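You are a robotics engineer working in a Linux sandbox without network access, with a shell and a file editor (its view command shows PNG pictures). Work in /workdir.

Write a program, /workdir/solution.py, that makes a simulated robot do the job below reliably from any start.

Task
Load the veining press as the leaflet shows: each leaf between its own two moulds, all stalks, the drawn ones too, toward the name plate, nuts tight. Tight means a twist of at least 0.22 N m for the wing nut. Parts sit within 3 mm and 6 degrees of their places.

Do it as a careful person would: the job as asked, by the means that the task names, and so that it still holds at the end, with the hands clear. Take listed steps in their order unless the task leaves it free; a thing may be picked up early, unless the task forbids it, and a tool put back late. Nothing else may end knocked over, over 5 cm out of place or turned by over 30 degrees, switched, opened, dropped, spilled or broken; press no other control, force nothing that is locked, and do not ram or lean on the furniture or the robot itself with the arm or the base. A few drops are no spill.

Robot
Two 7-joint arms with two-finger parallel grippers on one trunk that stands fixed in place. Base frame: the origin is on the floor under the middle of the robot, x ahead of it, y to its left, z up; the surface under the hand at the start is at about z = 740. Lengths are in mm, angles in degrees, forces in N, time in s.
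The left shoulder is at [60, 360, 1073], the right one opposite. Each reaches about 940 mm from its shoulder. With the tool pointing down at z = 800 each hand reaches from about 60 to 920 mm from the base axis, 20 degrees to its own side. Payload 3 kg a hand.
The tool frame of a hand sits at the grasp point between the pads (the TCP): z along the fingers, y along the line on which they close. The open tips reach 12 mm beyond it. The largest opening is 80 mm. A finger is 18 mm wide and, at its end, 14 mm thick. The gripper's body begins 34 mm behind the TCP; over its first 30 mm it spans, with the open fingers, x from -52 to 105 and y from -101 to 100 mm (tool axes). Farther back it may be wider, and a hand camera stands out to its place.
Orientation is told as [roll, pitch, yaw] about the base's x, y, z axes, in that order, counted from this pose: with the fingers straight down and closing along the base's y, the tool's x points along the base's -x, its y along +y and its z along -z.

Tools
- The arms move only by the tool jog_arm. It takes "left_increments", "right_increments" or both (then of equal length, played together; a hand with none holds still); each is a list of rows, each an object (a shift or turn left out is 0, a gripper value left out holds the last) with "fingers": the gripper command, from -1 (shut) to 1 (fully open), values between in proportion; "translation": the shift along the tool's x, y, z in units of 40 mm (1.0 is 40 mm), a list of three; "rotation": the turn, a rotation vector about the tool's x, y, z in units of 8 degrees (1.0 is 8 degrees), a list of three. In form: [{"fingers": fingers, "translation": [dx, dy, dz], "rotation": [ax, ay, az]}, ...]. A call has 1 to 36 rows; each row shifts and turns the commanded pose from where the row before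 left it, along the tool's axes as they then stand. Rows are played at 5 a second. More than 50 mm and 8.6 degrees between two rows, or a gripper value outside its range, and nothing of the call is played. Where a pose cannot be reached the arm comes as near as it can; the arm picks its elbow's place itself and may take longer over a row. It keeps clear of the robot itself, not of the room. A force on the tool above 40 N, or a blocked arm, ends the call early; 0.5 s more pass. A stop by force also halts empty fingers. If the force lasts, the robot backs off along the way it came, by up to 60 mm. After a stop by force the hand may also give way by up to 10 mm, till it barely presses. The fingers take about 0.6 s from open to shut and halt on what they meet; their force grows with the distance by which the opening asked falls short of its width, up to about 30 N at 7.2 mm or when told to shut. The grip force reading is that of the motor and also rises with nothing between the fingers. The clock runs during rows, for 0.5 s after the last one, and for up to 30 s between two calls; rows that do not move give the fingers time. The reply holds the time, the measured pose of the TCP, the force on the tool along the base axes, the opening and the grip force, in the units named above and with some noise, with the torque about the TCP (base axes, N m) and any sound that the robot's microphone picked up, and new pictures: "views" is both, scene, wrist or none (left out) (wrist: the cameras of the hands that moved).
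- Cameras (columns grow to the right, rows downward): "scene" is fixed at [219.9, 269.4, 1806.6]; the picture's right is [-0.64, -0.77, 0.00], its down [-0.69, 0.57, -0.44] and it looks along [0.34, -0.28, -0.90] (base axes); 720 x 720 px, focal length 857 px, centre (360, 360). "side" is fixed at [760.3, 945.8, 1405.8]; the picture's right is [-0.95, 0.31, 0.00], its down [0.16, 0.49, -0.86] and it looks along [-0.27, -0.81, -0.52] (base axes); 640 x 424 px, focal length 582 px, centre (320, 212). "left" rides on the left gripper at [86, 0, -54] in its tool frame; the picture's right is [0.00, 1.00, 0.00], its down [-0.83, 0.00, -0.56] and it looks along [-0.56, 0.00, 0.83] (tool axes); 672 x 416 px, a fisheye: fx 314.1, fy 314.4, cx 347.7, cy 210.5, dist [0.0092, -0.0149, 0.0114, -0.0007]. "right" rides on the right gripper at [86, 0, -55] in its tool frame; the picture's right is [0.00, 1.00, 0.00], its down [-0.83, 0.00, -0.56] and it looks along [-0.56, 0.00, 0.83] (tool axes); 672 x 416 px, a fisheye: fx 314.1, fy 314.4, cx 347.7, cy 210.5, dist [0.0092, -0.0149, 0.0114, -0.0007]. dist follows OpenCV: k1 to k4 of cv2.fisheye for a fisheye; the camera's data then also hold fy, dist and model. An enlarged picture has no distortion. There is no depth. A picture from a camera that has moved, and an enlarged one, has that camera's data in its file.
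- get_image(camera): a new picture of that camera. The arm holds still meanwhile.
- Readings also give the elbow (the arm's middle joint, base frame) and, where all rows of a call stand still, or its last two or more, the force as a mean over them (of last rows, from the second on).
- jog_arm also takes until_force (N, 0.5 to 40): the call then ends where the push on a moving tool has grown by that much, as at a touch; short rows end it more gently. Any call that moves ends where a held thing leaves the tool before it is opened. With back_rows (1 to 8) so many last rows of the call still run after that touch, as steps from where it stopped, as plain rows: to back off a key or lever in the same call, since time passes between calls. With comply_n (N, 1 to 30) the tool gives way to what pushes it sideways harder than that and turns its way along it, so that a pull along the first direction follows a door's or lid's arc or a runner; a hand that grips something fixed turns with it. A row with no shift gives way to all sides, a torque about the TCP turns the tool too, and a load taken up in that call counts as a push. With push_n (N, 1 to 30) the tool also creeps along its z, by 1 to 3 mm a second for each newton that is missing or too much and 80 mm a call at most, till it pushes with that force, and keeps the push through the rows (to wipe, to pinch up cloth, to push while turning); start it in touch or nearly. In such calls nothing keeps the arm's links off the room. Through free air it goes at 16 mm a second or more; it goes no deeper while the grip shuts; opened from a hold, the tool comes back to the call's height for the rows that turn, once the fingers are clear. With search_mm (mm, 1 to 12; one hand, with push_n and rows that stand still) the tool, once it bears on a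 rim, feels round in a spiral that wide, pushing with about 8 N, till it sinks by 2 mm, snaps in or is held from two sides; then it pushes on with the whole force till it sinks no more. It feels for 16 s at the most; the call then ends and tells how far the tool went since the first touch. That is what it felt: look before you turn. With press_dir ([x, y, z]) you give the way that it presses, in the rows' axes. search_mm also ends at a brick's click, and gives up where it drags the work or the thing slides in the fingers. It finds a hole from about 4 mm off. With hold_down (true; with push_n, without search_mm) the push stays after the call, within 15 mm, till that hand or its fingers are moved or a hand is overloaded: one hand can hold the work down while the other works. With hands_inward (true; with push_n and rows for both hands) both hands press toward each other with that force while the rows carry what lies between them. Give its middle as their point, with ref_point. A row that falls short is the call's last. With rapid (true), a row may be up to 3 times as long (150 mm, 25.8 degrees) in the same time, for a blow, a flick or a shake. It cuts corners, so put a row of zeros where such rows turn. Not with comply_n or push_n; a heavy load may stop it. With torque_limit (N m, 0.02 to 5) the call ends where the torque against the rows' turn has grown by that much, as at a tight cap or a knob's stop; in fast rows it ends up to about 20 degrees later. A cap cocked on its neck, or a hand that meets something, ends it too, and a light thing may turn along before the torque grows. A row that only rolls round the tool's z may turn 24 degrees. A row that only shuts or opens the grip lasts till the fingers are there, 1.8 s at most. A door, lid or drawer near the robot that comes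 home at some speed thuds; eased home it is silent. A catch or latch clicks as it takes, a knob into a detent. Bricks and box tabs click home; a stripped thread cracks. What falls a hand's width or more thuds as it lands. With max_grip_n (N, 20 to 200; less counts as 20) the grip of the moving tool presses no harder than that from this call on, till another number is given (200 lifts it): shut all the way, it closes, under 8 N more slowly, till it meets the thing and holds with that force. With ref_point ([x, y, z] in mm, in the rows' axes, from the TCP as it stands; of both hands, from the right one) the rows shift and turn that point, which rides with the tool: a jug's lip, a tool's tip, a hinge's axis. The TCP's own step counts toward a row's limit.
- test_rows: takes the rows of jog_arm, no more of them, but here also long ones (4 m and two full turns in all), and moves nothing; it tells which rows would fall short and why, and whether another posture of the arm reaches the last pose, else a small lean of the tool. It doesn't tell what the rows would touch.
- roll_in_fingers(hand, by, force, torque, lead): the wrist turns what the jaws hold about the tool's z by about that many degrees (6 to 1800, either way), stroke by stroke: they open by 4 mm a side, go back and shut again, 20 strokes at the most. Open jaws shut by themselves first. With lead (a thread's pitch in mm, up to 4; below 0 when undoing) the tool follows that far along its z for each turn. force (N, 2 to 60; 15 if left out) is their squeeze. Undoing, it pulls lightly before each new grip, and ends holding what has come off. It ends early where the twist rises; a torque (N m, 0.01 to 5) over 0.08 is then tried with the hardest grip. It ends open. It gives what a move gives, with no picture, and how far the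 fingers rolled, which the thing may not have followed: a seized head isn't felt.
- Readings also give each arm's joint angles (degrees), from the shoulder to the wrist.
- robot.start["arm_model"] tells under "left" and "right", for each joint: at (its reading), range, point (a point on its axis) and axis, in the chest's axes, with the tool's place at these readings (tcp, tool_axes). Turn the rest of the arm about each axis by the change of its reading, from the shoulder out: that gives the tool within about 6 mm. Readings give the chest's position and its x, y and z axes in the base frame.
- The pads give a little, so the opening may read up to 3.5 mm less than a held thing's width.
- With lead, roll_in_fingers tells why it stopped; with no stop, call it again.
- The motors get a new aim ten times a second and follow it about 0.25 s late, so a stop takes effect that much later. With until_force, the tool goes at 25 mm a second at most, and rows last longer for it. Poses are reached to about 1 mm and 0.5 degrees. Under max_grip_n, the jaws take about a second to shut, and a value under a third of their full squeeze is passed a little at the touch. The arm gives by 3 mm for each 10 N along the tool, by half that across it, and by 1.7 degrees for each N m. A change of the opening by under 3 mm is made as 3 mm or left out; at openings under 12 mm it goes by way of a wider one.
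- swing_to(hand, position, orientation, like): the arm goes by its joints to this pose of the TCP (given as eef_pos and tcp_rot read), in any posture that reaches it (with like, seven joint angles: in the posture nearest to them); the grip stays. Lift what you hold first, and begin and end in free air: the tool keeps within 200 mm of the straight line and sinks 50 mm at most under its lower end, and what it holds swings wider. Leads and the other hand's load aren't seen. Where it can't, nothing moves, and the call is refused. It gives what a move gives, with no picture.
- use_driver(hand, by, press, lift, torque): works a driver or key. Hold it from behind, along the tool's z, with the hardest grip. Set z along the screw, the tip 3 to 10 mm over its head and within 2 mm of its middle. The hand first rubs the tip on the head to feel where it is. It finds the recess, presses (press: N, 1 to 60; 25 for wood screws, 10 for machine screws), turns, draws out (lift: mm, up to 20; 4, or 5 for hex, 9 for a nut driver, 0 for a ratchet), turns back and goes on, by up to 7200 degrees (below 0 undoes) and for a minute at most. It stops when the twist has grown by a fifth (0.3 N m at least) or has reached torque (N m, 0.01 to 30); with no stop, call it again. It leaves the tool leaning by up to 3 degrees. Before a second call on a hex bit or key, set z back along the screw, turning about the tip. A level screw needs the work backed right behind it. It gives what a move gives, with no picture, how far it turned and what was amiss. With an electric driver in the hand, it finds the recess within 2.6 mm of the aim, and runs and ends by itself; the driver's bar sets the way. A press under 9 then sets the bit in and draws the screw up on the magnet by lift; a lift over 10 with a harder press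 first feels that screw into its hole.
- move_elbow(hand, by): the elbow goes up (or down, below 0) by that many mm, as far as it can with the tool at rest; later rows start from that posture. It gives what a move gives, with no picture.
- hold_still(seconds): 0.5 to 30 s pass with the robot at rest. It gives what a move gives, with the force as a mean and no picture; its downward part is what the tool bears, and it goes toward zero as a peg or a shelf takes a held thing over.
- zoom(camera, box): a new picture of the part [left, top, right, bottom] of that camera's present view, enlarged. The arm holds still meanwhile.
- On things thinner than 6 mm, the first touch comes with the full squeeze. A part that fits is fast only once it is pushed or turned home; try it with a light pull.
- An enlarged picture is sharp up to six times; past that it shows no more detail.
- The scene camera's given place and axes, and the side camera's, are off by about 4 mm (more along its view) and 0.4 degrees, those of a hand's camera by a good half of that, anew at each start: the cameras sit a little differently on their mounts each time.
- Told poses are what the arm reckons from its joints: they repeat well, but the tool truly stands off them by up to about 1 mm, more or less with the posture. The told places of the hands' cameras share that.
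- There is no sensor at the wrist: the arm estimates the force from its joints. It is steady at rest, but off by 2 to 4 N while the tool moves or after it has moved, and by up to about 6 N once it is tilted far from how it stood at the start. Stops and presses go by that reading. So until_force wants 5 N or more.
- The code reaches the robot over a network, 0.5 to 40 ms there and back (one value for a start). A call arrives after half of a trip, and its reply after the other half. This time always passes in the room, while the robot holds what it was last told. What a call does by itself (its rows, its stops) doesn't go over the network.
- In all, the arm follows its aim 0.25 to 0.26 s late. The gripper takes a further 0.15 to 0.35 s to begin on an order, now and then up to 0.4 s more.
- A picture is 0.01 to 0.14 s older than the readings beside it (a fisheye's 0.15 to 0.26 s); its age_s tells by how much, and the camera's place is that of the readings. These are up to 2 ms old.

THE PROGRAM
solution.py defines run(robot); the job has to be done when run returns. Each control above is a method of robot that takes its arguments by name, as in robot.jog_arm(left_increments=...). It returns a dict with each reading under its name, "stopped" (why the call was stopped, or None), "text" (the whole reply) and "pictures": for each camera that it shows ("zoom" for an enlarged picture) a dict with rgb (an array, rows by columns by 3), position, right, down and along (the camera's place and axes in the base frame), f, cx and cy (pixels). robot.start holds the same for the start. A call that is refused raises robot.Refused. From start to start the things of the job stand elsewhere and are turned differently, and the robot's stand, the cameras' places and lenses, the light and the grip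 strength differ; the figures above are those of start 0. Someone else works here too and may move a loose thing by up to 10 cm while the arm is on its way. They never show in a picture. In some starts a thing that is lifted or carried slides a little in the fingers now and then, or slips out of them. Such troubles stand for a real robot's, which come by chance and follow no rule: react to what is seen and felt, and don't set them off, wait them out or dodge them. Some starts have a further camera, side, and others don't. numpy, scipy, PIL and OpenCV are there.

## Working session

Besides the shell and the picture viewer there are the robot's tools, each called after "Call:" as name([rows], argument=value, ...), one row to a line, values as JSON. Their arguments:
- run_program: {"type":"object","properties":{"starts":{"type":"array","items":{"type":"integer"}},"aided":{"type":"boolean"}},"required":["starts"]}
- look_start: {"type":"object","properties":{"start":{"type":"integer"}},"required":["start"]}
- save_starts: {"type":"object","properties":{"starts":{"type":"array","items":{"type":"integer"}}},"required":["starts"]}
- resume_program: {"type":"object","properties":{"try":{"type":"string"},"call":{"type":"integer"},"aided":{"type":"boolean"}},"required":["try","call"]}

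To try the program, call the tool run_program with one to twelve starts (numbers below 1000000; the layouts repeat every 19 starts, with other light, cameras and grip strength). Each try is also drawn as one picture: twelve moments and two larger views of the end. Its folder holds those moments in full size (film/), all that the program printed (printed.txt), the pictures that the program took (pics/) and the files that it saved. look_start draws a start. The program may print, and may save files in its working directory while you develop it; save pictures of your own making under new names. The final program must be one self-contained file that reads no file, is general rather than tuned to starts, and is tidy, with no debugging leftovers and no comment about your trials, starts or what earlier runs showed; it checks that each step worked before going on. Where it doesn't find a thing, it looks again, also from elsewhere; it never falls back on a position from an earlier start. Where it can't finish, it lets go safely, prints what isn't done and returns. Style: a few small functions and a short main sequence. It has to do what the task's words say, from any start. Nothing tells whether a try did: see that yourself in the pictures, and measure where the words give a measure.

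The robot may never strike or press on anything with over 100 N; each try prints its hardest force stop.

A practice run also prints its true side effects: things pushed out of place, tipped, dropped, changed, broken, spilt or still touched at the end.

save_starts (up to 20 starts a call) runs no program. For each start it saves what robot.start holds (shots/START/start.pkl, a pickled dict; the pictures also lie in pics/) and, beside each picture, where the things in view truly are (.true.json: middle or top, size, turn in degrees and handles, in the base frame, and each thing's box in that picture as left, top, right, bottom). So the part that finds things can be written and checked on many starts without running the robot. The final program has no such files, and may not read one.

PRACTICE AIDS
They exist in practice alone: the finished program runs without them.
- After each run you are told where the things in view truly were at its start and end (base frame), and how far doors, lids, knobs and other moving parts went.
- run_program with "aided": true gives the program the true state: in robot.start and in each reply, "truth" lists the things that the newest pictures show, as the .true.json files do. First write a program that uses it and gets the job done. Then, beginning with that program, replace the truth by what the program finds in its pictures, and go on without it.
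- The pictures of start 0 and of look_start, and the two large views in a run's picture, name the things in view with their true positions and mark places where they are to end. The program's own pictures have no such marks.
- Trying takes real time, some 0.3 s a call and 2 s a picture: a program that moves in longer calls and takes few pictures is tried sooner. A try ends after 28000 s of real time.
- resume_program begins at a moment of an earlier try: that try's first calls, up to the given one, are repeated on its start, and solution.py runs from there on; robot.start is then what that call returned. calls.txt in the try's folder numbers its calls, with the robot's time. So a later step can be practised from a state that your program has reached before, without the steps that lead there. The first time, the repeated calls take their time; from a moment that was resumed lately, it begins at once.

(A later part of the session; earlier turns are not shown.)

```bash
cd /workdir && cut -c1-220 runs/030_start6/printed.txt | head -60
```

```text
[552 0s] ===== 13 put_washer 52.0
[552 0s] candidates washer [[776, -78], [794, 72]]
[564 778s] measure washer v6 [765.7 -84.5 756.6] y0.0 t0.2 q1.00
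[565 778s] plan 323 grips: right grip [765.7 -84.5 766.1] y15.0 t0.0 w6 goal [529.3 159.4 835. ] y79.2 t0.0 w-46 lean 0
[571 787s]   fit washer v8 q1.00 [765.2 -84.6 757.1] y-0.0 t0.4 d [-0.5 -0.1  0.5  0.  -0.2 -0. ]
[576 796s] take washer w 20.4
[582 803s]   fit press v9 q0.85 [545.7 110.2 740.1] y-250.7 t0.0 d [ 0.1  0.7  0.1  0.  -0.   0.1]
[582 803s]   fit press v9 q0.85 [545.7 110.2 740.1] y-250.7 t0.0 d [ 0.1  0.7  0.1  0.  -0.   0.1]
[584 804s]   fit washer v11 q0.99 [465.6 113.8 879. ] y79.4 t0.6 d [-0.4  0.3 -0.3 -0.3  0.4 -0.1]
[589 810s] lower touch 4.7 at [527.9 160.2 847.8] aim [528.4 160.3 843.1]
[590 828s] press_down {'search_mm': 4} to [528.4 158.7 842. ] w19.7
[592 831s]   short right [ 3.7 -2.8  4.9 -0.   0.  -0. ] [528.4 158.7 857. ] y-265.7 t0.3
[597 837s]   fit washer v12 q0.38 [528.5 158.7 830.2] y-250.8 t0.1 d [-0.5  0.1  0.2  0.1 -0.  -0. ]
[597 837s] ===== 14 fasten_nut -52.0
[597 837s] candidates wing nut [[762, 294], [766, -146]]
[614 861s] nut_pose v13 q1.00 [761.5 293.9 747.5] y-88.7 t0.1
[614 861s] measure wing nut v13 [761.5 293.9 747.5] y-88.7 t0.1 q1.00
[615 861s] plan 250 grips: left grip [761.5 293.9 766.5] y1.3 t0.0 w7 goal [562.8  61.1 836.1] y-160.7 t0.0 w-40 lean 0
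[621 870s]   fit wing nut v16 q0.99 [761.5 293.9 747.6] y-88.6 t0.3 d [-0.  -0.   0.1  0.2 -0.   0.1]
[626 878s] take wing nut w 38.9
[632 885s]   fit press v17 q0.84 [545.6 109.9 740.9] y-250.9 t0.0 d [-0.2  0.2  0.9 -0.  -0.  -0.1]
[632 885s]   fit press v17 q0.84 [545.6 109.9 740.9] y-250.9 t0.0 d [-0.2  0.2  0.9 -0.  -0.  -0.1]
[634 886s]   fit wing nut v19 q1.00 [482.6 160.  871.2] y-30.9 t0.3 d [ 0.3 -0.3  0.2  0.3 -0.2 -0.2]
[640 900s] press_down {} to [562.4  60.9 854.9] w38.9
[641 902s]   short left [-0.1 -0.1  5.  -0.1 -0.   0.1] [562.4  60.9 859.9] y-212.5 t0.6
[641 902s] pull [  1.2  -0.5 -10.9] [562.6  61.4 835.5] y57.2 t0.1 [562.6  60.8 836. ] y57.2 t0.0
Setback: the fingers miss the wings of the nut
[664 939s] candidates nut board [[760, 320], [706, 138], [736, 32], [758, -120], [740, 184]]
[680 963s] measure_boards ['[761.3 318.9 739.9] y-268.7 t0.0', '[ 766.1 -120.4  739.8] y-269.9 t0.0']
[692 981s] nut_pose v28 q0.97 [562.8  60.7 835. ] y55.2 t0.2
[692 981s] measure wing nut v28 [562.8  60.7 835. ] y55.2 t0.2 q0.97
Setback: the fingers miss the wings of the nut
[723 1045s] candidates nut board [[760, 320], [706, 138], [760, -118], [716, 30], [740, 182]]
[736 1066s] measure_boards ['[761.3 319.1 739.9] y-268.7 t0.0', '[ 766.1 -120.4  739.8] y-270.0 t0.0']
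[748 1084s] nut_pose v38 q0.96 [562.5  60.7 833.7] y-164.6 t0.1
[748 1084s] measure wing nut v38 [562.5  60.7 833.7] y-164.6 t0.1 q0.96
[769 1130s]   short left [-1.2 -0.3  4.6  0.1  0.2 -0.2] [562.5  60.7 855.9] y14.2 t0.0
Setback: the fingers miss the wings of the nut
[789 1158s] candidates nut board [[760, 318], [760, -118], [716, 36], [706, 144], [740, 182]]
[799 1178s] measure_boards ['[761.3 319.  739.9] y-268.7 t0.0', '[ 766.  -120.5  739.8] y-270.0 t0.0']
[811 1197s] nut_pose v47 q0.96 [562.6  60.8 832.5] y-165.8 t0.1
[811 1197s] measure wing nut v47 [562.6  60.8 832.5] y-165.8 t0.1 q0.96
[841 1253s]   short left [-6.2  8.7  4.5 -0.6 -0.1 -0.7] [562.6  60.8 854.8] y14.2 t0.0
Setback: the fingers miss the wings of the nut
[861 1281s] candidates nut board [[760, 320], [706, 140], [714, 32], [758, -120], [740, 184]]
[877 1307s] measure_boards ['[761.4 318.9 739.9] y-268.6 t0.0', '[ 766.2 -120.6  739.8] y-270.0 t0.0']
[889 1326s] nut_pose v58 q0.95 [561.9  62.7 831. ] y8.4 t0.3
[889 1326s] measure wing nut v58 [561.9  62.7 831. ] y8.4 t0.3 q0.95
[905 1358s]   short left [-2.7  0.2 -3.   0.2 -0.3  0.5] [561.9  62.7 854.5] y14.4 t0.0
[907 1361s]   short left [-2.2  3.2 -3.2  0.1 -0.5 -0.3] [561.9  62.7 854.5] y-2.0 t0.0
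[908 1362s]   short left [-0.8  4.8 -3.1 -0.1 -0.3 -0.7] [561.9  62.7 854.5] y-18.4 t0.0
[909 1364s] jog stopped in row 4 (left hand): the held thing left the tool; the commanded pose is now the measured one
[911 1367s] run_down from [561.9  62.7 831. ] y8.4 t0.0 strokes [(2.9, 0.12), (2.7, 0.01), (2.9, -0.09), (2.9, 0.09), (2.9, -0.04), (2.9, -0.02), (2.9, 0.02), (2.9, 0.06), (2.9, 0.08), (2.9, 0.1), (2.9, 0.05), (2.9, -0.1
[911 1367s] ===== 15 fasten_nut 52.0
[911 1367s] candidates wing nut [[766, -146]]
[928 1392s] nut_pose v61 q1.00 [ 765.9 -145.3  747.4] y-90.0 t0.1
[928 1392s] measure wing nut v61 [ 765.9 -145.3  747.4] y-90.0 t0.1 q1.00
[929 1392s] plan 243 grips: right grip [ 765.9 -145.3  766.4] y0.0 t0.0 w17 goal [528.5 159.  836.9] y19.1 t0.0 w-61 lean 0
[935 1401s]   fit wing nut v64 q0.98 [ 765.8 -145.4  747.5] y-89.9 t0.2 d [ 0.1 -0.1  0.1  0.2 -0.   0. ]
[940 1409s] take wing nut w 38.9
```

```bash
cd /workdir; wc -l src/*; cat build.sh; cat src/a_head.py src/b_parts.py
```

```text
   91 src/a_head.py
  102 src/b_parts.py
   33 src/c_view.py
   86 src/d_see.py
   54 src/d_spot.py
   55 src/d_tell.py
  142 src/e_arm.py
  215 src/f_bench.py
  218 src/g_handle.py
  156 src/h_steps.py
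 1152 total
#!/bin/bash
# build.sh [final] | RES="('run',call)" STEPS=n EXP=file build.sh
cd /workdir
cat src/a_head.py src/b_parts.py src/c_view.py src/d_spot.py src/d_see.py src/d_tell.py src/e_arm.py src/f_bench.py src/g_handle.py src/h_steps.py > solution.py
if [ "$1" != final ]; then
  printf "\nRESUME=%s; STEPS=%s; PAD=%s\n" "${RES:-None}" "${STEPS:-99}" "${PAD:-0}" >> solution.py
  cat dev/trace.py >> solution.py
  [ -n "$EXP" ] && cat "$EXP" >> solution.py
fi
python -c "import solution" && wc -l solution.py
"""Loads the veining press: six moulds with three leaves between them, the bar, washers and nuts.

Poses are 4 x 4 matrices in the base frame, in mm and degrees. A part's own frame lies in the middle
of its underside, x along its length; stalks and the name plate are on its -y side.
"""
from dataclasses import dataclass, field
from functools import lru_cache
from itertools import product

import cv2
import numpy as np
from numpy.linalg import inv, norm
from scipy.spatial import ConvexHull
from scipy.spatial.transform import Rotation


class Trouble(Exception):
    """A step did not work."""


# ---------------------------------------------------------------- geometry

DOWN = np.diag([-1.0, 1.0, -1.0, 1.0])


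def pose(at=(0, 0, 0), yaw=0, pitch=0, roll=0):
    T = np.eye(4)
    T[:3, :3] = Rotation.from_euler("xyz", [roll, pitch, yaw], degrees=True).as_matrix()
    T[:3, 3] = at
    return T


def nudge(x):
    """The pose made of a shift x[:3] and a rotation vector x[3:]."""
    T = np.eye(4)
    T[:3, :3], T[:3, 3] = cv2.Rodrigues(np.radians(x[3:6]))[0], x[:3]
    return T


def step_between(A, B):
    """The shift and rotation vector that lead from A to B, in A's axes."""
    D = inv(A) @ B
    return np.r_[D[:3, 3], Rotation.from_matrix(D[:3, :3]).as_rotvec(degrees=True)]


def carry(T, points):
    return np.asarray(points, float) @ T[:3, :3].T + T[:3, 3]


def raised(T, by):
    return pose((0, 0, by)) @ T


def at_height(T, z):
    return raised(T, z - T[2, 3])


def bearing(v):
    return np.degrees(np.arctan2(v[1], v[0]))


def yaw_of(T):
    return bearing(T[:, 1]) - 90


def tilt_of(T):
    return np.degrees(np.arccos(np.clip(T[2, 2], -1, 1)))


def wrap(angle, middle=0):
    return (angle - middle + 180) % 360 - 180 + middle


def box(x, y, z):
    return np.array(list(product(x, y, z)), float)


def ring(radius, z, x=0, count=36):
    a = np.arange(count) * 2 * np.pi / count
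    return np.c_[x + radius * np.cos(a), radius * np.sin(a), np.full(count, z)]


def grid(xs, ys, z):
    x, y = np.meshgrid(xs, ys)
    return np.dstack([x, y, np.full(x.shape, z)])


def apart(A, B):
    """The level distance between two poses."""
    return norm(A[:2, 3] - B[:2, 3])



# ---------------------------------------------------------------- the things

TABLE = 740.0                   # height of the table top
CARRY = TABLE + 145             # height of the tool between places
AREA = grid(np.arange(280, 980, 2.0), np.arange(-360, 620, 2.0), TABLE)
STUDS, STUD_TOP, PITCH = (-52.0, 52.0), 98.5, 1.25
BASE_TOP, BAR_TOP, NUT_SEAT = 18.0, 90.0, 91.0
LEAFLET_SLOPE, LEAFLET_WIDTH = np.tan(np.radians(60)), 420
WRIST_MIDDLE = -45              # middle of the last joint's range
EDGE = 0.03                     # least contrast of an edge

# Redness and yellowness, counted from the table's, and how far they may stray.
TINTS = {"table": (0, 0, 0.13), "steel": (-0.06, -0.12, 0.1), "wood": (0.14, 0.18, 0.13), "brass": (0.3, 0.76, 0.22),
         "base": (-0.24, -0.04, 0.16), "blue": (-0.42, -0.43, 0.3), "yellow": (0.08, 0.6, 0.2),
         "red": (0.59, -0.03, 0.3), "rose": (-0.51, 0.47, 0.18), "round": (-0.39, 0.73, 0.2),
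         "willow": (-0.51, 0.17, 0.22), "stalk": (-0.34, 0.33, 0.3)}


@dataclass(eq=False)
class Part:
    name: str
    solids: list                # convex pieces, each given by its corners
    colours: list               # of the first pieces
    rims: list = field(default_factory=list)      # holes and other round edges
    rests: tuple = (0,)         # heights over the table at which it may lie
    span: float = 0             # width between the fingers
    opening: float = 0          # of the fingers beside it

    @property
    def corners(self):
        return np.vstack(self.solids)

    @property
    def top(self):
        return self.corners[:, 2].max()

    def bounds(self, margin):
        points, margin = np.vstack([(0, 0, 0), *self.solids, *self.rims]), np.array([margin, margin, 1])
        return box(*np.transpose([points.min(0) - margin, points.max(0) + margin]))


def slab(length, width, height, bevel=0.4):
    half = np.array([length, width, height]) / 2
    return np.vstack([box(*np.outer(half - bevel + bevel * axis, (-1, 1))) for axis in np.eye(3)]) + [0, 0, half[2]]


def disc(radius, low, high):
    return np.vstack([ring(radius, low), ring(radius, high)])


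def plate(name, solid, colour):
    width, top = 2 * solid[:, 1].max(), solid[:, 2].max()
    return Part(name, [solid], [colour], [ring(4.65, top, x) for x in STUDS], span=width, opening=width + 6)


def leaf(kind, half_outline):
    blade = np.array([(side * x, y, 0) for y, x in [(-22, 0), *half_outline, (22, 0)] for side in (-1, 1)])
    stalk, wire = carry(pose(roll=90), disc(2.5, 38, 62)), carry(pose(roll=90), disc(1, 20, 39))
    return Part(f"{kind} leaf", [blade, stalk, wire], [kind, "stalk"], rests=(14.7, 2), span=5, opening=22)


def wing(side):
    outline = [(6, 3.5), (11, 4.5), (19.5, 12.5), (20, 18.5), (18, 22), (12.7, 22), (6, 9.5)]
    return np.array([(side * x, y, z) for x, z in outline for y in (-1.75, 1.75)])


BASE = Part("base", [slab(170, 90, BASE_TOP, 1.2)], ["base"], [ring(3, STUD_TOP, x) for x in STUDS])
MOULDS = {colour: plate(f"{colour} mould", slab(138, 56, 10), colour) for colour in ("blue", "yellow", "red")}
LEAVES = {"blue": leaf("rose", [(-17.6, 9), (-8.5, 15.7), (0.5, 16.6), (11.8, 12), (18.6, 6)]),
          "yellow": leaf("round", [(-18.3, 12), (-9.8, 20), (1.2, 22), (13.4, 18.2), (20.4, 10.3)]),
          "red": leaf("willow", [(-15.7, 5.6), (-8, 8.2), (0.5, 8.7), (9.6, 7), (17, 4)])}
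NUT = Part("wing nut", [disc(7.7, 0, 10), wing(-1), wing(1)], ["brass"] * 3, [ring(4.2, 0), ring(4.2, 10)],
           span=39.5, opening=50)
CORK = Part("cork block", [slab(215, 46, 14)], ["wood"])
BOARD = Part("nut board", [slab(120, 36, 8)], ["wood"])
# The sides of the steel parts mirror their surroundings, so only their top faces are looked for.
BAR = plate("press bar", box((-68.8, 68.8), (-15.8, 15.8), (12,)), "steel")
WASHER = Part("washer", [ring(10.9, 2)], ["steel"], [ring(4.3, 2)], rests=(16, 8, 0), span=22, opening=32)

# The hand in the tool frame: body, motor, camera and wrist.
HAND = [np.vstack([box((-25, 25), (-88, 88), (-34,)), box((-25, 25), (-101, 101), (-45, -110))]),
        box((-52, -25), (-13, 13), (-45, -84)),
        np.array([(x, y, z) for x, z in ((25, -92), (76, -58), (96, -48), (115, -72), (85, -105)) for y in (-24, 24)]),
        box((-50, 50), (-50, 50), (-110, -210)), box((-90, 90), (-90, 90), (-210, -300))]


def loaded_base(height):
    """The base with the moulds stacked on it to that height."""
    moulds = [slab(138, 56, min(height - BASE_TOP, 60)) + (0, 0, BASE_TOP)] if height > BASE_TOP else []
    return Part("press", BASE.solids + moulds, BASE.colours, BASE.rims)


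def top_face(part):
    return Part(part.name, [part.corners[part.corners[:, 2] > part.top - 0.1]], part.colours, part.rims)


def fingers(opening):
    """The two fingers in the tool frame."""
    return [np.vstack([box((-half, half), (side * opening / 2, side * (opening / 2 + thick)), (z,))
                       for half, thick, z in ((9, 14, 12), (11, 26, -34))]) for side in (-1, 1)]
```

```bash
cd /workdir; cat src/e_arm.py src/f_bench.py
```

```text
# ---------------------------------------------------------------- arms

def as_row(step):
    return {"translation": list(step[:3] / 40), "rotation": list(step[3:] / 8)}


class Arm:
    """One arm with its gripper and its camera."""

    def __init__(self, robot, side):
        self.robot, self.side, self.sign = robot, side, 1 if side == "left" else -1
        self.shoulder = pose((*robot.start["arm_model"][side]["point"][0][:2], robot.start["chest position"][2]))
        self.read(robot.start)
        self.aim = self.pose
        self.lens = robot.start["pictures"][side]
        self.mount = inv(self.pose) @ camera_pose(self.lens)
        self.mount_error, self.table_colour = np.eye(4), np.zeros(3)
        self.part = self.hold = None      # what the fingers hold, and its pose in the tool frame

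    def read(self, reply):
        roll, pitch, yaw = reply[self.side + "_tcp_rot"]
        self.pose = pose(reply[self.side + "_eef_pos"], yaw, pitch, roll) @ DOWN
        self.force = np.array(reply[self.side + "_force"])
        self.width = reply[self.side + "_grip_width"]
        self.joints = reply[self.side + "_joint angles"]

    def heading(self, T):
        return bearing(T[:2, 3] - self.shoulder[:2, 3])

    def wrist(self, T, near=WRIST_MIDDLE):
        """About what the last joint reads at this pose of the tool."""
        return wrap(self.sign * (yaw_of(T) - self.heading(T)), near)

    def strain(self, T):
        """Grows as the pose nears the ends of the arm's reach or of the last joint's range."""
        reach = norm(carry(T, (0, 0, -210)) - self.shoulder[:3, 3])
        twist = abs(self.wrist(T) - WRIST_MIDDLE)
        return (reach / 400 + max(reach - 765, 0) ** 2 / 300 + max(380 - reach, 0) / 20
                + twist / 200 + max(twist - 130, 0) / 15)

    def rows(self, start, goal, wrist, step, turn_step):
        """Rows of a straight move, turning the way that keeps the last joint in its range."""
        swing = wrap(self.heading(goal) - self.heading(start))
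        turn = self.sign * (self.wrist(goal) - self.wrist(start, wrist)) + swing
        if abs(wrap(turn)) < 10 and apart(start, goal) < 120:
            turn = wrap(turn)
        lean = step_between(pose(yaw=turn) @ start, goal) * [0, 0, 0, 1, 1, 1]
        shift = goal[:3, 3] - start[:3, 3]
        count = int(max(norm(shift) / step, (abs(turn) + norm(lean)) / turn_step)) + 1
        path = []
        for share in np.linspace(0, 1, count + 1):
            path.append(pose(yaw=share * turn) @ start @ nudge(share * lean))
            path[-1][:3, 3] = start[:3, 3] + share * shift
        return [as_row(step_between(a, b)) for a, b in zip(path, path[1:])]

    def jog(self, rows, **options):
        """Plays the rows; returns why they were stopped, if they were."""
        for first in range(0, len(rows), 36):
            reply = self.robot.jog_arm(**{self.side + "_increments": rows[first:first + 36]}, **options)
            self.read(reply)
            if reply["stopped"]:
                self.aim = self.pose
                return reply["stopped"]

    def go(self, goal, step=40, **limit):
        """A straight move. Given a limit of force or torque, it may end early and then says so."""
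        stopped = self.jog(self.rows(self.aim, goal, self.joints[6], step, 8) + [{}] * 2, **limit)
        if stopped and not limit:
            raise Trouble(f"the {self.side} arm was stopped: {stopped}")
        if not stopped:
            miss = step_between(goal, self.pose)
            self.aim = goal @ nudge(miss * np.where(abs(miss) > [1.2] * 3 + [0.6] * 3, 1, 0.5))
        return bool(stopped)

    def lower(self, goal, force=8, step=5):
        """Goes gently toward the goal; returns how far above it a touch ended the move."""
        return self.pose[2, 3] - goal[2, 3] if self.go(goal, step, until_force=force) else 0

    def press_down(self, rows, force, **options):
        """Plays the rows while the tool pushes straight down."""
        self.jog(rows, push_n=force, press_dir=list(-self.pose[2, :3]), **options)
        self.aim = self.pose

    def rise(self, height=CARRY):
        if self.aim[2, 3] < height - 3:
            self.go(at_height(self.aim, height), 25)

    def travel(self, goal):
        """Up to a safe height, across and down."""
        self.rise()
        self.go(at_height(goal, max(CARRY, goal[2, 3])))
        if goal[2, 3] < CARRY:
            self.go(goal)

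    def park(self):
        self.travel(pose((380, 75 + 405 * self.sign, TABLE + 310)) @ DOWN)

    def unfold(self):
        """Swings from the parked pose toward the table, into a posture with the elbow up and no twist."""
        self.read(self.robot.swing_to(hand=self.side, position=[600, 80 + 180 * self.sign, TABLE + 290],
                                      orientation=[0, 0, 0], like=[20, 20, 0, 100, 0, 70, 20]))
        self.aim = self.pose

    def reaches(self, *goals):
        rows, start, wrist = [], self.aim, self.joints[6]
        for goal in goals:
            rows += self.rows(start, goal, wrist, 300, 60)
            start, wrist = goal, self.wrist(goal)
        return "in reach" in self.robot.test_rows(**{self.side + "_increments": rows})["text"]

    def grip(self, opening, squeeze=200):
        self.jog([{"fingers": min(opening, 80) / 40 - 1}, {}], max_grip_n=squeeze)

    def check_grip(self):
        if not -3.7 < self.width - self.part.span < 1.5:
            part, self.part = self.part, None
            raise Trouble(f"the {part.name} is not in the fingers")

    def look(self, points):
        """An enlarged picture of these points, taken once the arm has come to rest."""
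        self.read(self.robot.hold_still(seconds=0.6))
        v = carry(inv(self.pose @ self.mount @ self.mount_error), points)
        off_axis = norm(v[:, :2], axis=1, keepdims=True) + 1e-9
        pixels = self.lens["f"] * np.arctan2(off_axis, v[:, 2:]) * v[:, :2] / off_axis
        pixels += [self.lens["cx"], self.lens["cy"]]
        size = np.array(self.lens["rgb"].shape[1::-1])
        low, high = np.clip(pixels.min(0) - 8, 0, size - 40), np.clip(pixels.max(0) + 8, 40, size)
        reply = self.robot.zoom(camera=self.side, box=[int(n) for n in (*low, *high)])
        return View(self, reply["pictures"]["zoom"])

    def look_at(self, part, T, margin=12):
        view = self.look(carry(T, part.bounds(margin)))
        if self.part not in (None, part):
            view.in_the_way.append(carry(self.pose @ self.hold, self.part.bounds(1)))
        return view

    def face(self, T, spin=0, distance=135):
        """Points the tool at a place from above, leaning as far as the reach needs."""
        lean = np.clip((apart(self.shoulder, T) - 700) / 7, 0, 25)
        self.travel(pose(T[:3, 3], self.heading(T), -lean) @ pose((0, 0, distance), spin) @ DOWN)


# ---------------------------------------------------------------- the table

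@lru_cache
def hand_faces(opening):
    return [ConvexHull(piece).equations for piece in fingers(opening) + HAND]


def pierce(points, pieces):
    return any((points @ faces[:, :3].T + faces[:, 3] < 0).all(1).any() for faces in pieces)


class Bench:
    """The two arms and what they have seen of the table."""

    def __init__(self, robot):
        self.arms = [Arm(robot, side) for side in ("left", "right")]
        self.arm = self.arms[1]           # the one at work; the other is parked
        self.views, self.surveys = [], 0
        self.emptied = []                 # places cleared since the last survey
        self.press = self.foot = None     # the base's pose, and the middle of the leaflet's lower edge
        self.room, self.boards = None, []  # over the area: the distance to the nearest thing
        self.stack, self.nuts = BASE_TOP, set()
        self.setbacks = 0                 # in the present step

    def use(self, arm):
        if arm is not self.arm or abs(arm.joints[2]) > 60:
            self.arm.park()
            self.arm = arm
            arm.unfold()
        return arm

    def nearest_arm(self, T):
        return self.use(min(self.arms, key=lambda arm: apart(arm.shoulder, T) - 30 * (arm is self.arm)))

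    def survey(self):
        """Pictures of the whole table, each time from other places."""
        ahead, aside, height = [(0, 180, 395), (40, 110, 330), (-30, 250, 360)][self.surveys % 3]
        self.views, self.emptied = [], []
        for arm in sorted(self.arms, key=lambda arm: arm is not self.arm):
            self.use(arm).grip(80)
            y = 130 + arm.sign * aside
            for x in (370, 600 + ahead):
                arm.travel(pose((x, y, TABLE + height)) @ DOWN)
                self.views.append(arm.look(box((x - 100, x + 340), (y - 320, y + 320), (TABLE,))))
            arm.table_colour += np.nanmedian([view.colour(AREA[::4, 20:240:4]) for view in self.views[-2:]], (0, 1, 2))
        bare = np.pad(likeness(self.views, AREA, "table") > 0.25, 1)
        self.room = 2 * cv2.distanceTransform(bare.astype(np.uint8), cv2.DIST_L2, 5)[1:-1, 1:-1]
        self.surveys += 1
        if self.stack == BAR_TOP:
            self.measure_boards()

    def measure_boards(self):
        """Finds the two nut boards. The close pictures join the survey, in which a washer hardly shows."""
        self.boards = []
        for guess in self.candidates(BOARD):
            arm = self.nearest_arm(guess)
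            arm.face(guess, distance=170)
            self.views.append(arm.look_at(BOARD, guess, 40))
            T, share = best_fit(fit(self.views[-1:], BOARD, guess @ pose((0, y, 0), yaw), (6, 6, 0.3, 0.1, 0.1, 6))
                                for y in range(-12, 13, 6) for yaw in (-6, 0, 6))
            if share > 0.7:
                self.boards.append(T)
            if len(self.boards) == 2:
                break

    def behind_leaflet(self, points, margin):
        x, y, z = np.moveaxis(points - self.foot, -1, 0)
        return (abs(y) < LEAFLET_WIDTH / 2 + 25) & (x + margin > z / LEAFLET_SLOPE)

    def press_points(self):
        tops = [grid(np.linspace(-x, x, 36), np.linspace(-y, y, 20), z).reshape(-1, 3)
                for x, y, z in ((86, 46, BASE_TOP), (70, 29, self.stack))]
        studs = [ring(6, z, x, 8) for x in STUDS for z in np.arange(STUD_TOP + 2, self.stack, -5)]
        nuts = [ring(radius, z, x) for x in self.nuts for radius in (8, 15, 22) for z in (105, 116)]
        return carry(self.press, np.vstack(tops + studs + nuts))

    def clearance(self, ground=()):
        """A test of whether the hand has room at a pose; ground holds further points to keep off."""
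        hard = np.vstack([self.press_points(), *ground])
        clutter = AREA[::3, ::3][self.room[::3, ::3] == 0] + (0, 0, 28)

        def clear(tool, opening):
            tips, body = carry(tool, np.vstack(fingers(opening))), carry(tool, np.vstack(HAND))
            faces = hand_faces(opening)
            return not (tips[:, 2].min() < TABLE + 0.6 or body[:, 2].min() < TABLE + 6
                        or self.behind_leaflet(tips, 1).any() or self.behind_leaflet(body, 6).any()
                        or pierce(carry(inv(tool), hard), faces)
                        or body[:, 2].min() < TABLE + 28 and pierce(carry(inv(tool), clutter), faces[2:]))
        return clear

    def free_spots(self):
        """Three roomy places on the bare table, near the press and this arm."""
        to_press, to_arm = (norm(AREA[..., :2] - T[:2, 3], axis=2) for T in (self.press, self.arm.shoulder))
        merit = np.minimum(self.room, 130) - 0.15 * abs(to_press - 260) - 0.2 * abs(to_arm - 580)
        spots = []
        for _ in range(3):
            spots.append(AREA[np.unravel_index(merit.argmax(), merit.shape)])
            merit[norm(AREA - spots[-1], axis=2) < 70] = -np.inf
        return spots

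    def candidates(self, part):
        """Where the survey shows something like the part on the table, the likeliest first."""
        allowed = np.maximum.accumulate(self.room > 12, axis=1) & ~self.behind_leaflet(AREA, 8)
        allowed &= AREA[..., 0] < self.foot[0] + 50
        allowed &= (abs(carry(inv(self.press), AREA)[..., :2]) > (90, 50)).any(2)
        found = [found for rest in {part.rests[0], part.rests[-1]}
                 for found in spot(self.views, part, AREA, TABLE + rest, allowed)]
        found.sort(key=lambda found: -found[0])
        places, emptied = [], [T for taken, T in self.emptied if taken is part]
        for score, T in found:
            if score > max(0.1, 0.4 * found[0][0]) and all(apart(T, other) > 25 for other in places + emptied):
                places.append(T)
        return places[:5]

    def measure(self, part, guess):
        """The part's pose from a close look near the guess, and a picture; no pose if it isn't there."""
        arm, views = self.nearest_arm(guess), []
        reach = abs(part.corners).max() + 25
        middle = raised(guess, part.top / 2)
        arm.grip(80)
        for spin in {NUT: (-55, 0, 55), WASHER: (-35, 35)}.get(part, (0,)):
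            arm.face(middle, spin, max(125, reach + 50))
            views.append(arm.look(middle[:3, 3] + box((-reach, reach), (-reach, reach), (0,))))
        if part is NUT:
            T, share = nut_pose(views, middle[:3, 3])
            return (T if share > 0.55 else None), views[0]
        area = guess[:3, 3] + grid(*[np.arange(-reach - 15, reach + 15)] * 2, 0)
        levels = [TABLE + rest for rest in part.rests] if guess[2, 3] < TABLE + 20 else [guess[2, 3]]
        guesses = [spot(views, part, area, level)[0][1] for level in levels]
        for slack in ((6, 6, 1, 0.5, 0.5, 6), (6, 6, 6, 12, 12, 6)):
            T, share = best_fit(fit(views, part, G, slack) for G in guesses)
            if share > 0.8:
                break
        return (T if share > 0.65 else None), views[0]

    def find(self, part, accept=lambda view, T: T):
        """The measured pose of a part on the table that is accepted."""
        for guess in self.candidates(part):
            T, view = self.measure(part, guess)
            if T is not None and (T := accept(view, T)) is not None:
                return T
        raise Trouble(f"no {part.name} was found")

    def measure_press(self, tool):
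        """Looks at the press from both sides, past what the hand holds, with the tool turned as given."""
        arm, model = self.arm, loaded_base(self.stack)
        for _ in range(3):
            above, views = raised(self.press, 20), []
            above[:3, :3] = tool[:3, :3]
            for eye in sorted((above @ pose((-10, side, -130)) for side in (-80, 80)), key=lambda T: apart(T, arm.aim)):
                arm.travel(eye)
                views.append(arm.look_at(model, self.press))
            guess = pose((*self.press[:2, 3], TABLE), yaw_of(self.press))
            T, share = best_fit(fit(views, model, guess, (3, 3, 1.5, 0.05, 0.05, 3), reaches)
                                for reaches in ((2, 1.5, 1, 0.8), (8, 5, 3, 1.5, 0.8)))
            if share > 0.55:
                self.press = T
                return
            arm.go(raised(arm.aim, 170))
            view = arm.look(guess[:3, 3] + box((-200, 200), (-200, 200), (0,)))
            T = spot([view], BASE, guess[:3, 3] + grid(*[np.arange(-210, 210, 2.0)] * 2, 0), TABLE)[0][1]
            self.press = min((T, T @ pose(yaw=180)), key=lambda way: abs(wrap(yaw_of(way) - yaw_of(guess))))
        raise Trouble("the press cannot be measured")


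def calibrate(bench, arm):
    """Measures the base from all round, and with it how the arm's camera sits; returns the pictures."""
    bench.use(arm)
    eyes = [bench.press @ pose((0, 0, 30), yaw, lean) @ pose((0, 0, 150)) @ DOWN
            for yaw in (0, 90, 180, 270) for lean in (-22, 15)]
    views, seen = [], []
    for eye in sorted(eyes, key=arm.wrist):
        if arm.reaches(eye):
            arm.travel(eye)
            view = arm.look_at(BASE, bench.press, 20)
            T, share = fit([view], BASE, bench.press, (20, 20, 5, 1, 1, 5), (10, 6, 3, 1.5))
            if share > 0.5:
                views.append(view)
                seen.append(T)
    if len(views) < 4:
        raise Trouble("the base cannot be measured")
    x = np.zeros(12)
    for reach in (1.5, 1, 0.8):
        found = [match_edges(view, BASE, T, reach) for view, T in zip(views, seen)]

        def residuals(x):
            arm.mount_error = nudge(x[:6])
            return np.concatenate([misses(v, bench.press @ nudge(x[6:]), m)[m[3] > EDGE] for v, m in zip(views, found)])

        for tolerance in (3, 1, 0.2):
            x = adjust(residuals, x, (9, 9, 9, 1, 1, 1, 20, 20, 2, 0.3, 0.3, 9), tolerance)
        arm.mount_error = nudge(x[:6])
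        seen = [bench.press @ nudge(x[6:])] * len(views)
    bench.press = pose((*seen[0][:2, 3], TABLE), yaw_of(seen[0]))
    return views


def get_ready(bench):
    """Finds the base, its name plate and the leaflet, and calibrates both hand cameras."""
    if not bench.views:
        bench.survey()
    score, bench.press = spot(bench.views, BASE, AREA, TABLE)[0]
    if score < 0.3:
        raise Trouble("the base was not found")
    views = [view for arm in sorted(bench.arms, key=lambda arm: arm is not bench.arm) for view in calibrate(bench, arm)]
    front, back = (name_plate_seen(views, bench.press @ pose(yaw=yaw)) for yaw in (0, 180))
    if abs(front - back) < 0.04:
        raise Trouble("the name plate was not found")
    bench.press = bench.press @ pose(yaw=0 if front > back else 180)
    roughly = pose(leaflet_foot(bench.views))
    arm = bench.nearest_arm(roughly)
    arm.face(roughly @ pose((-30, 0, 0)), distance=220)
    bench.foot = leaflet_foot(bench.views + [arm.look(carry(roughly, box((-40, 40), (-230, 230), (0,))))])
```

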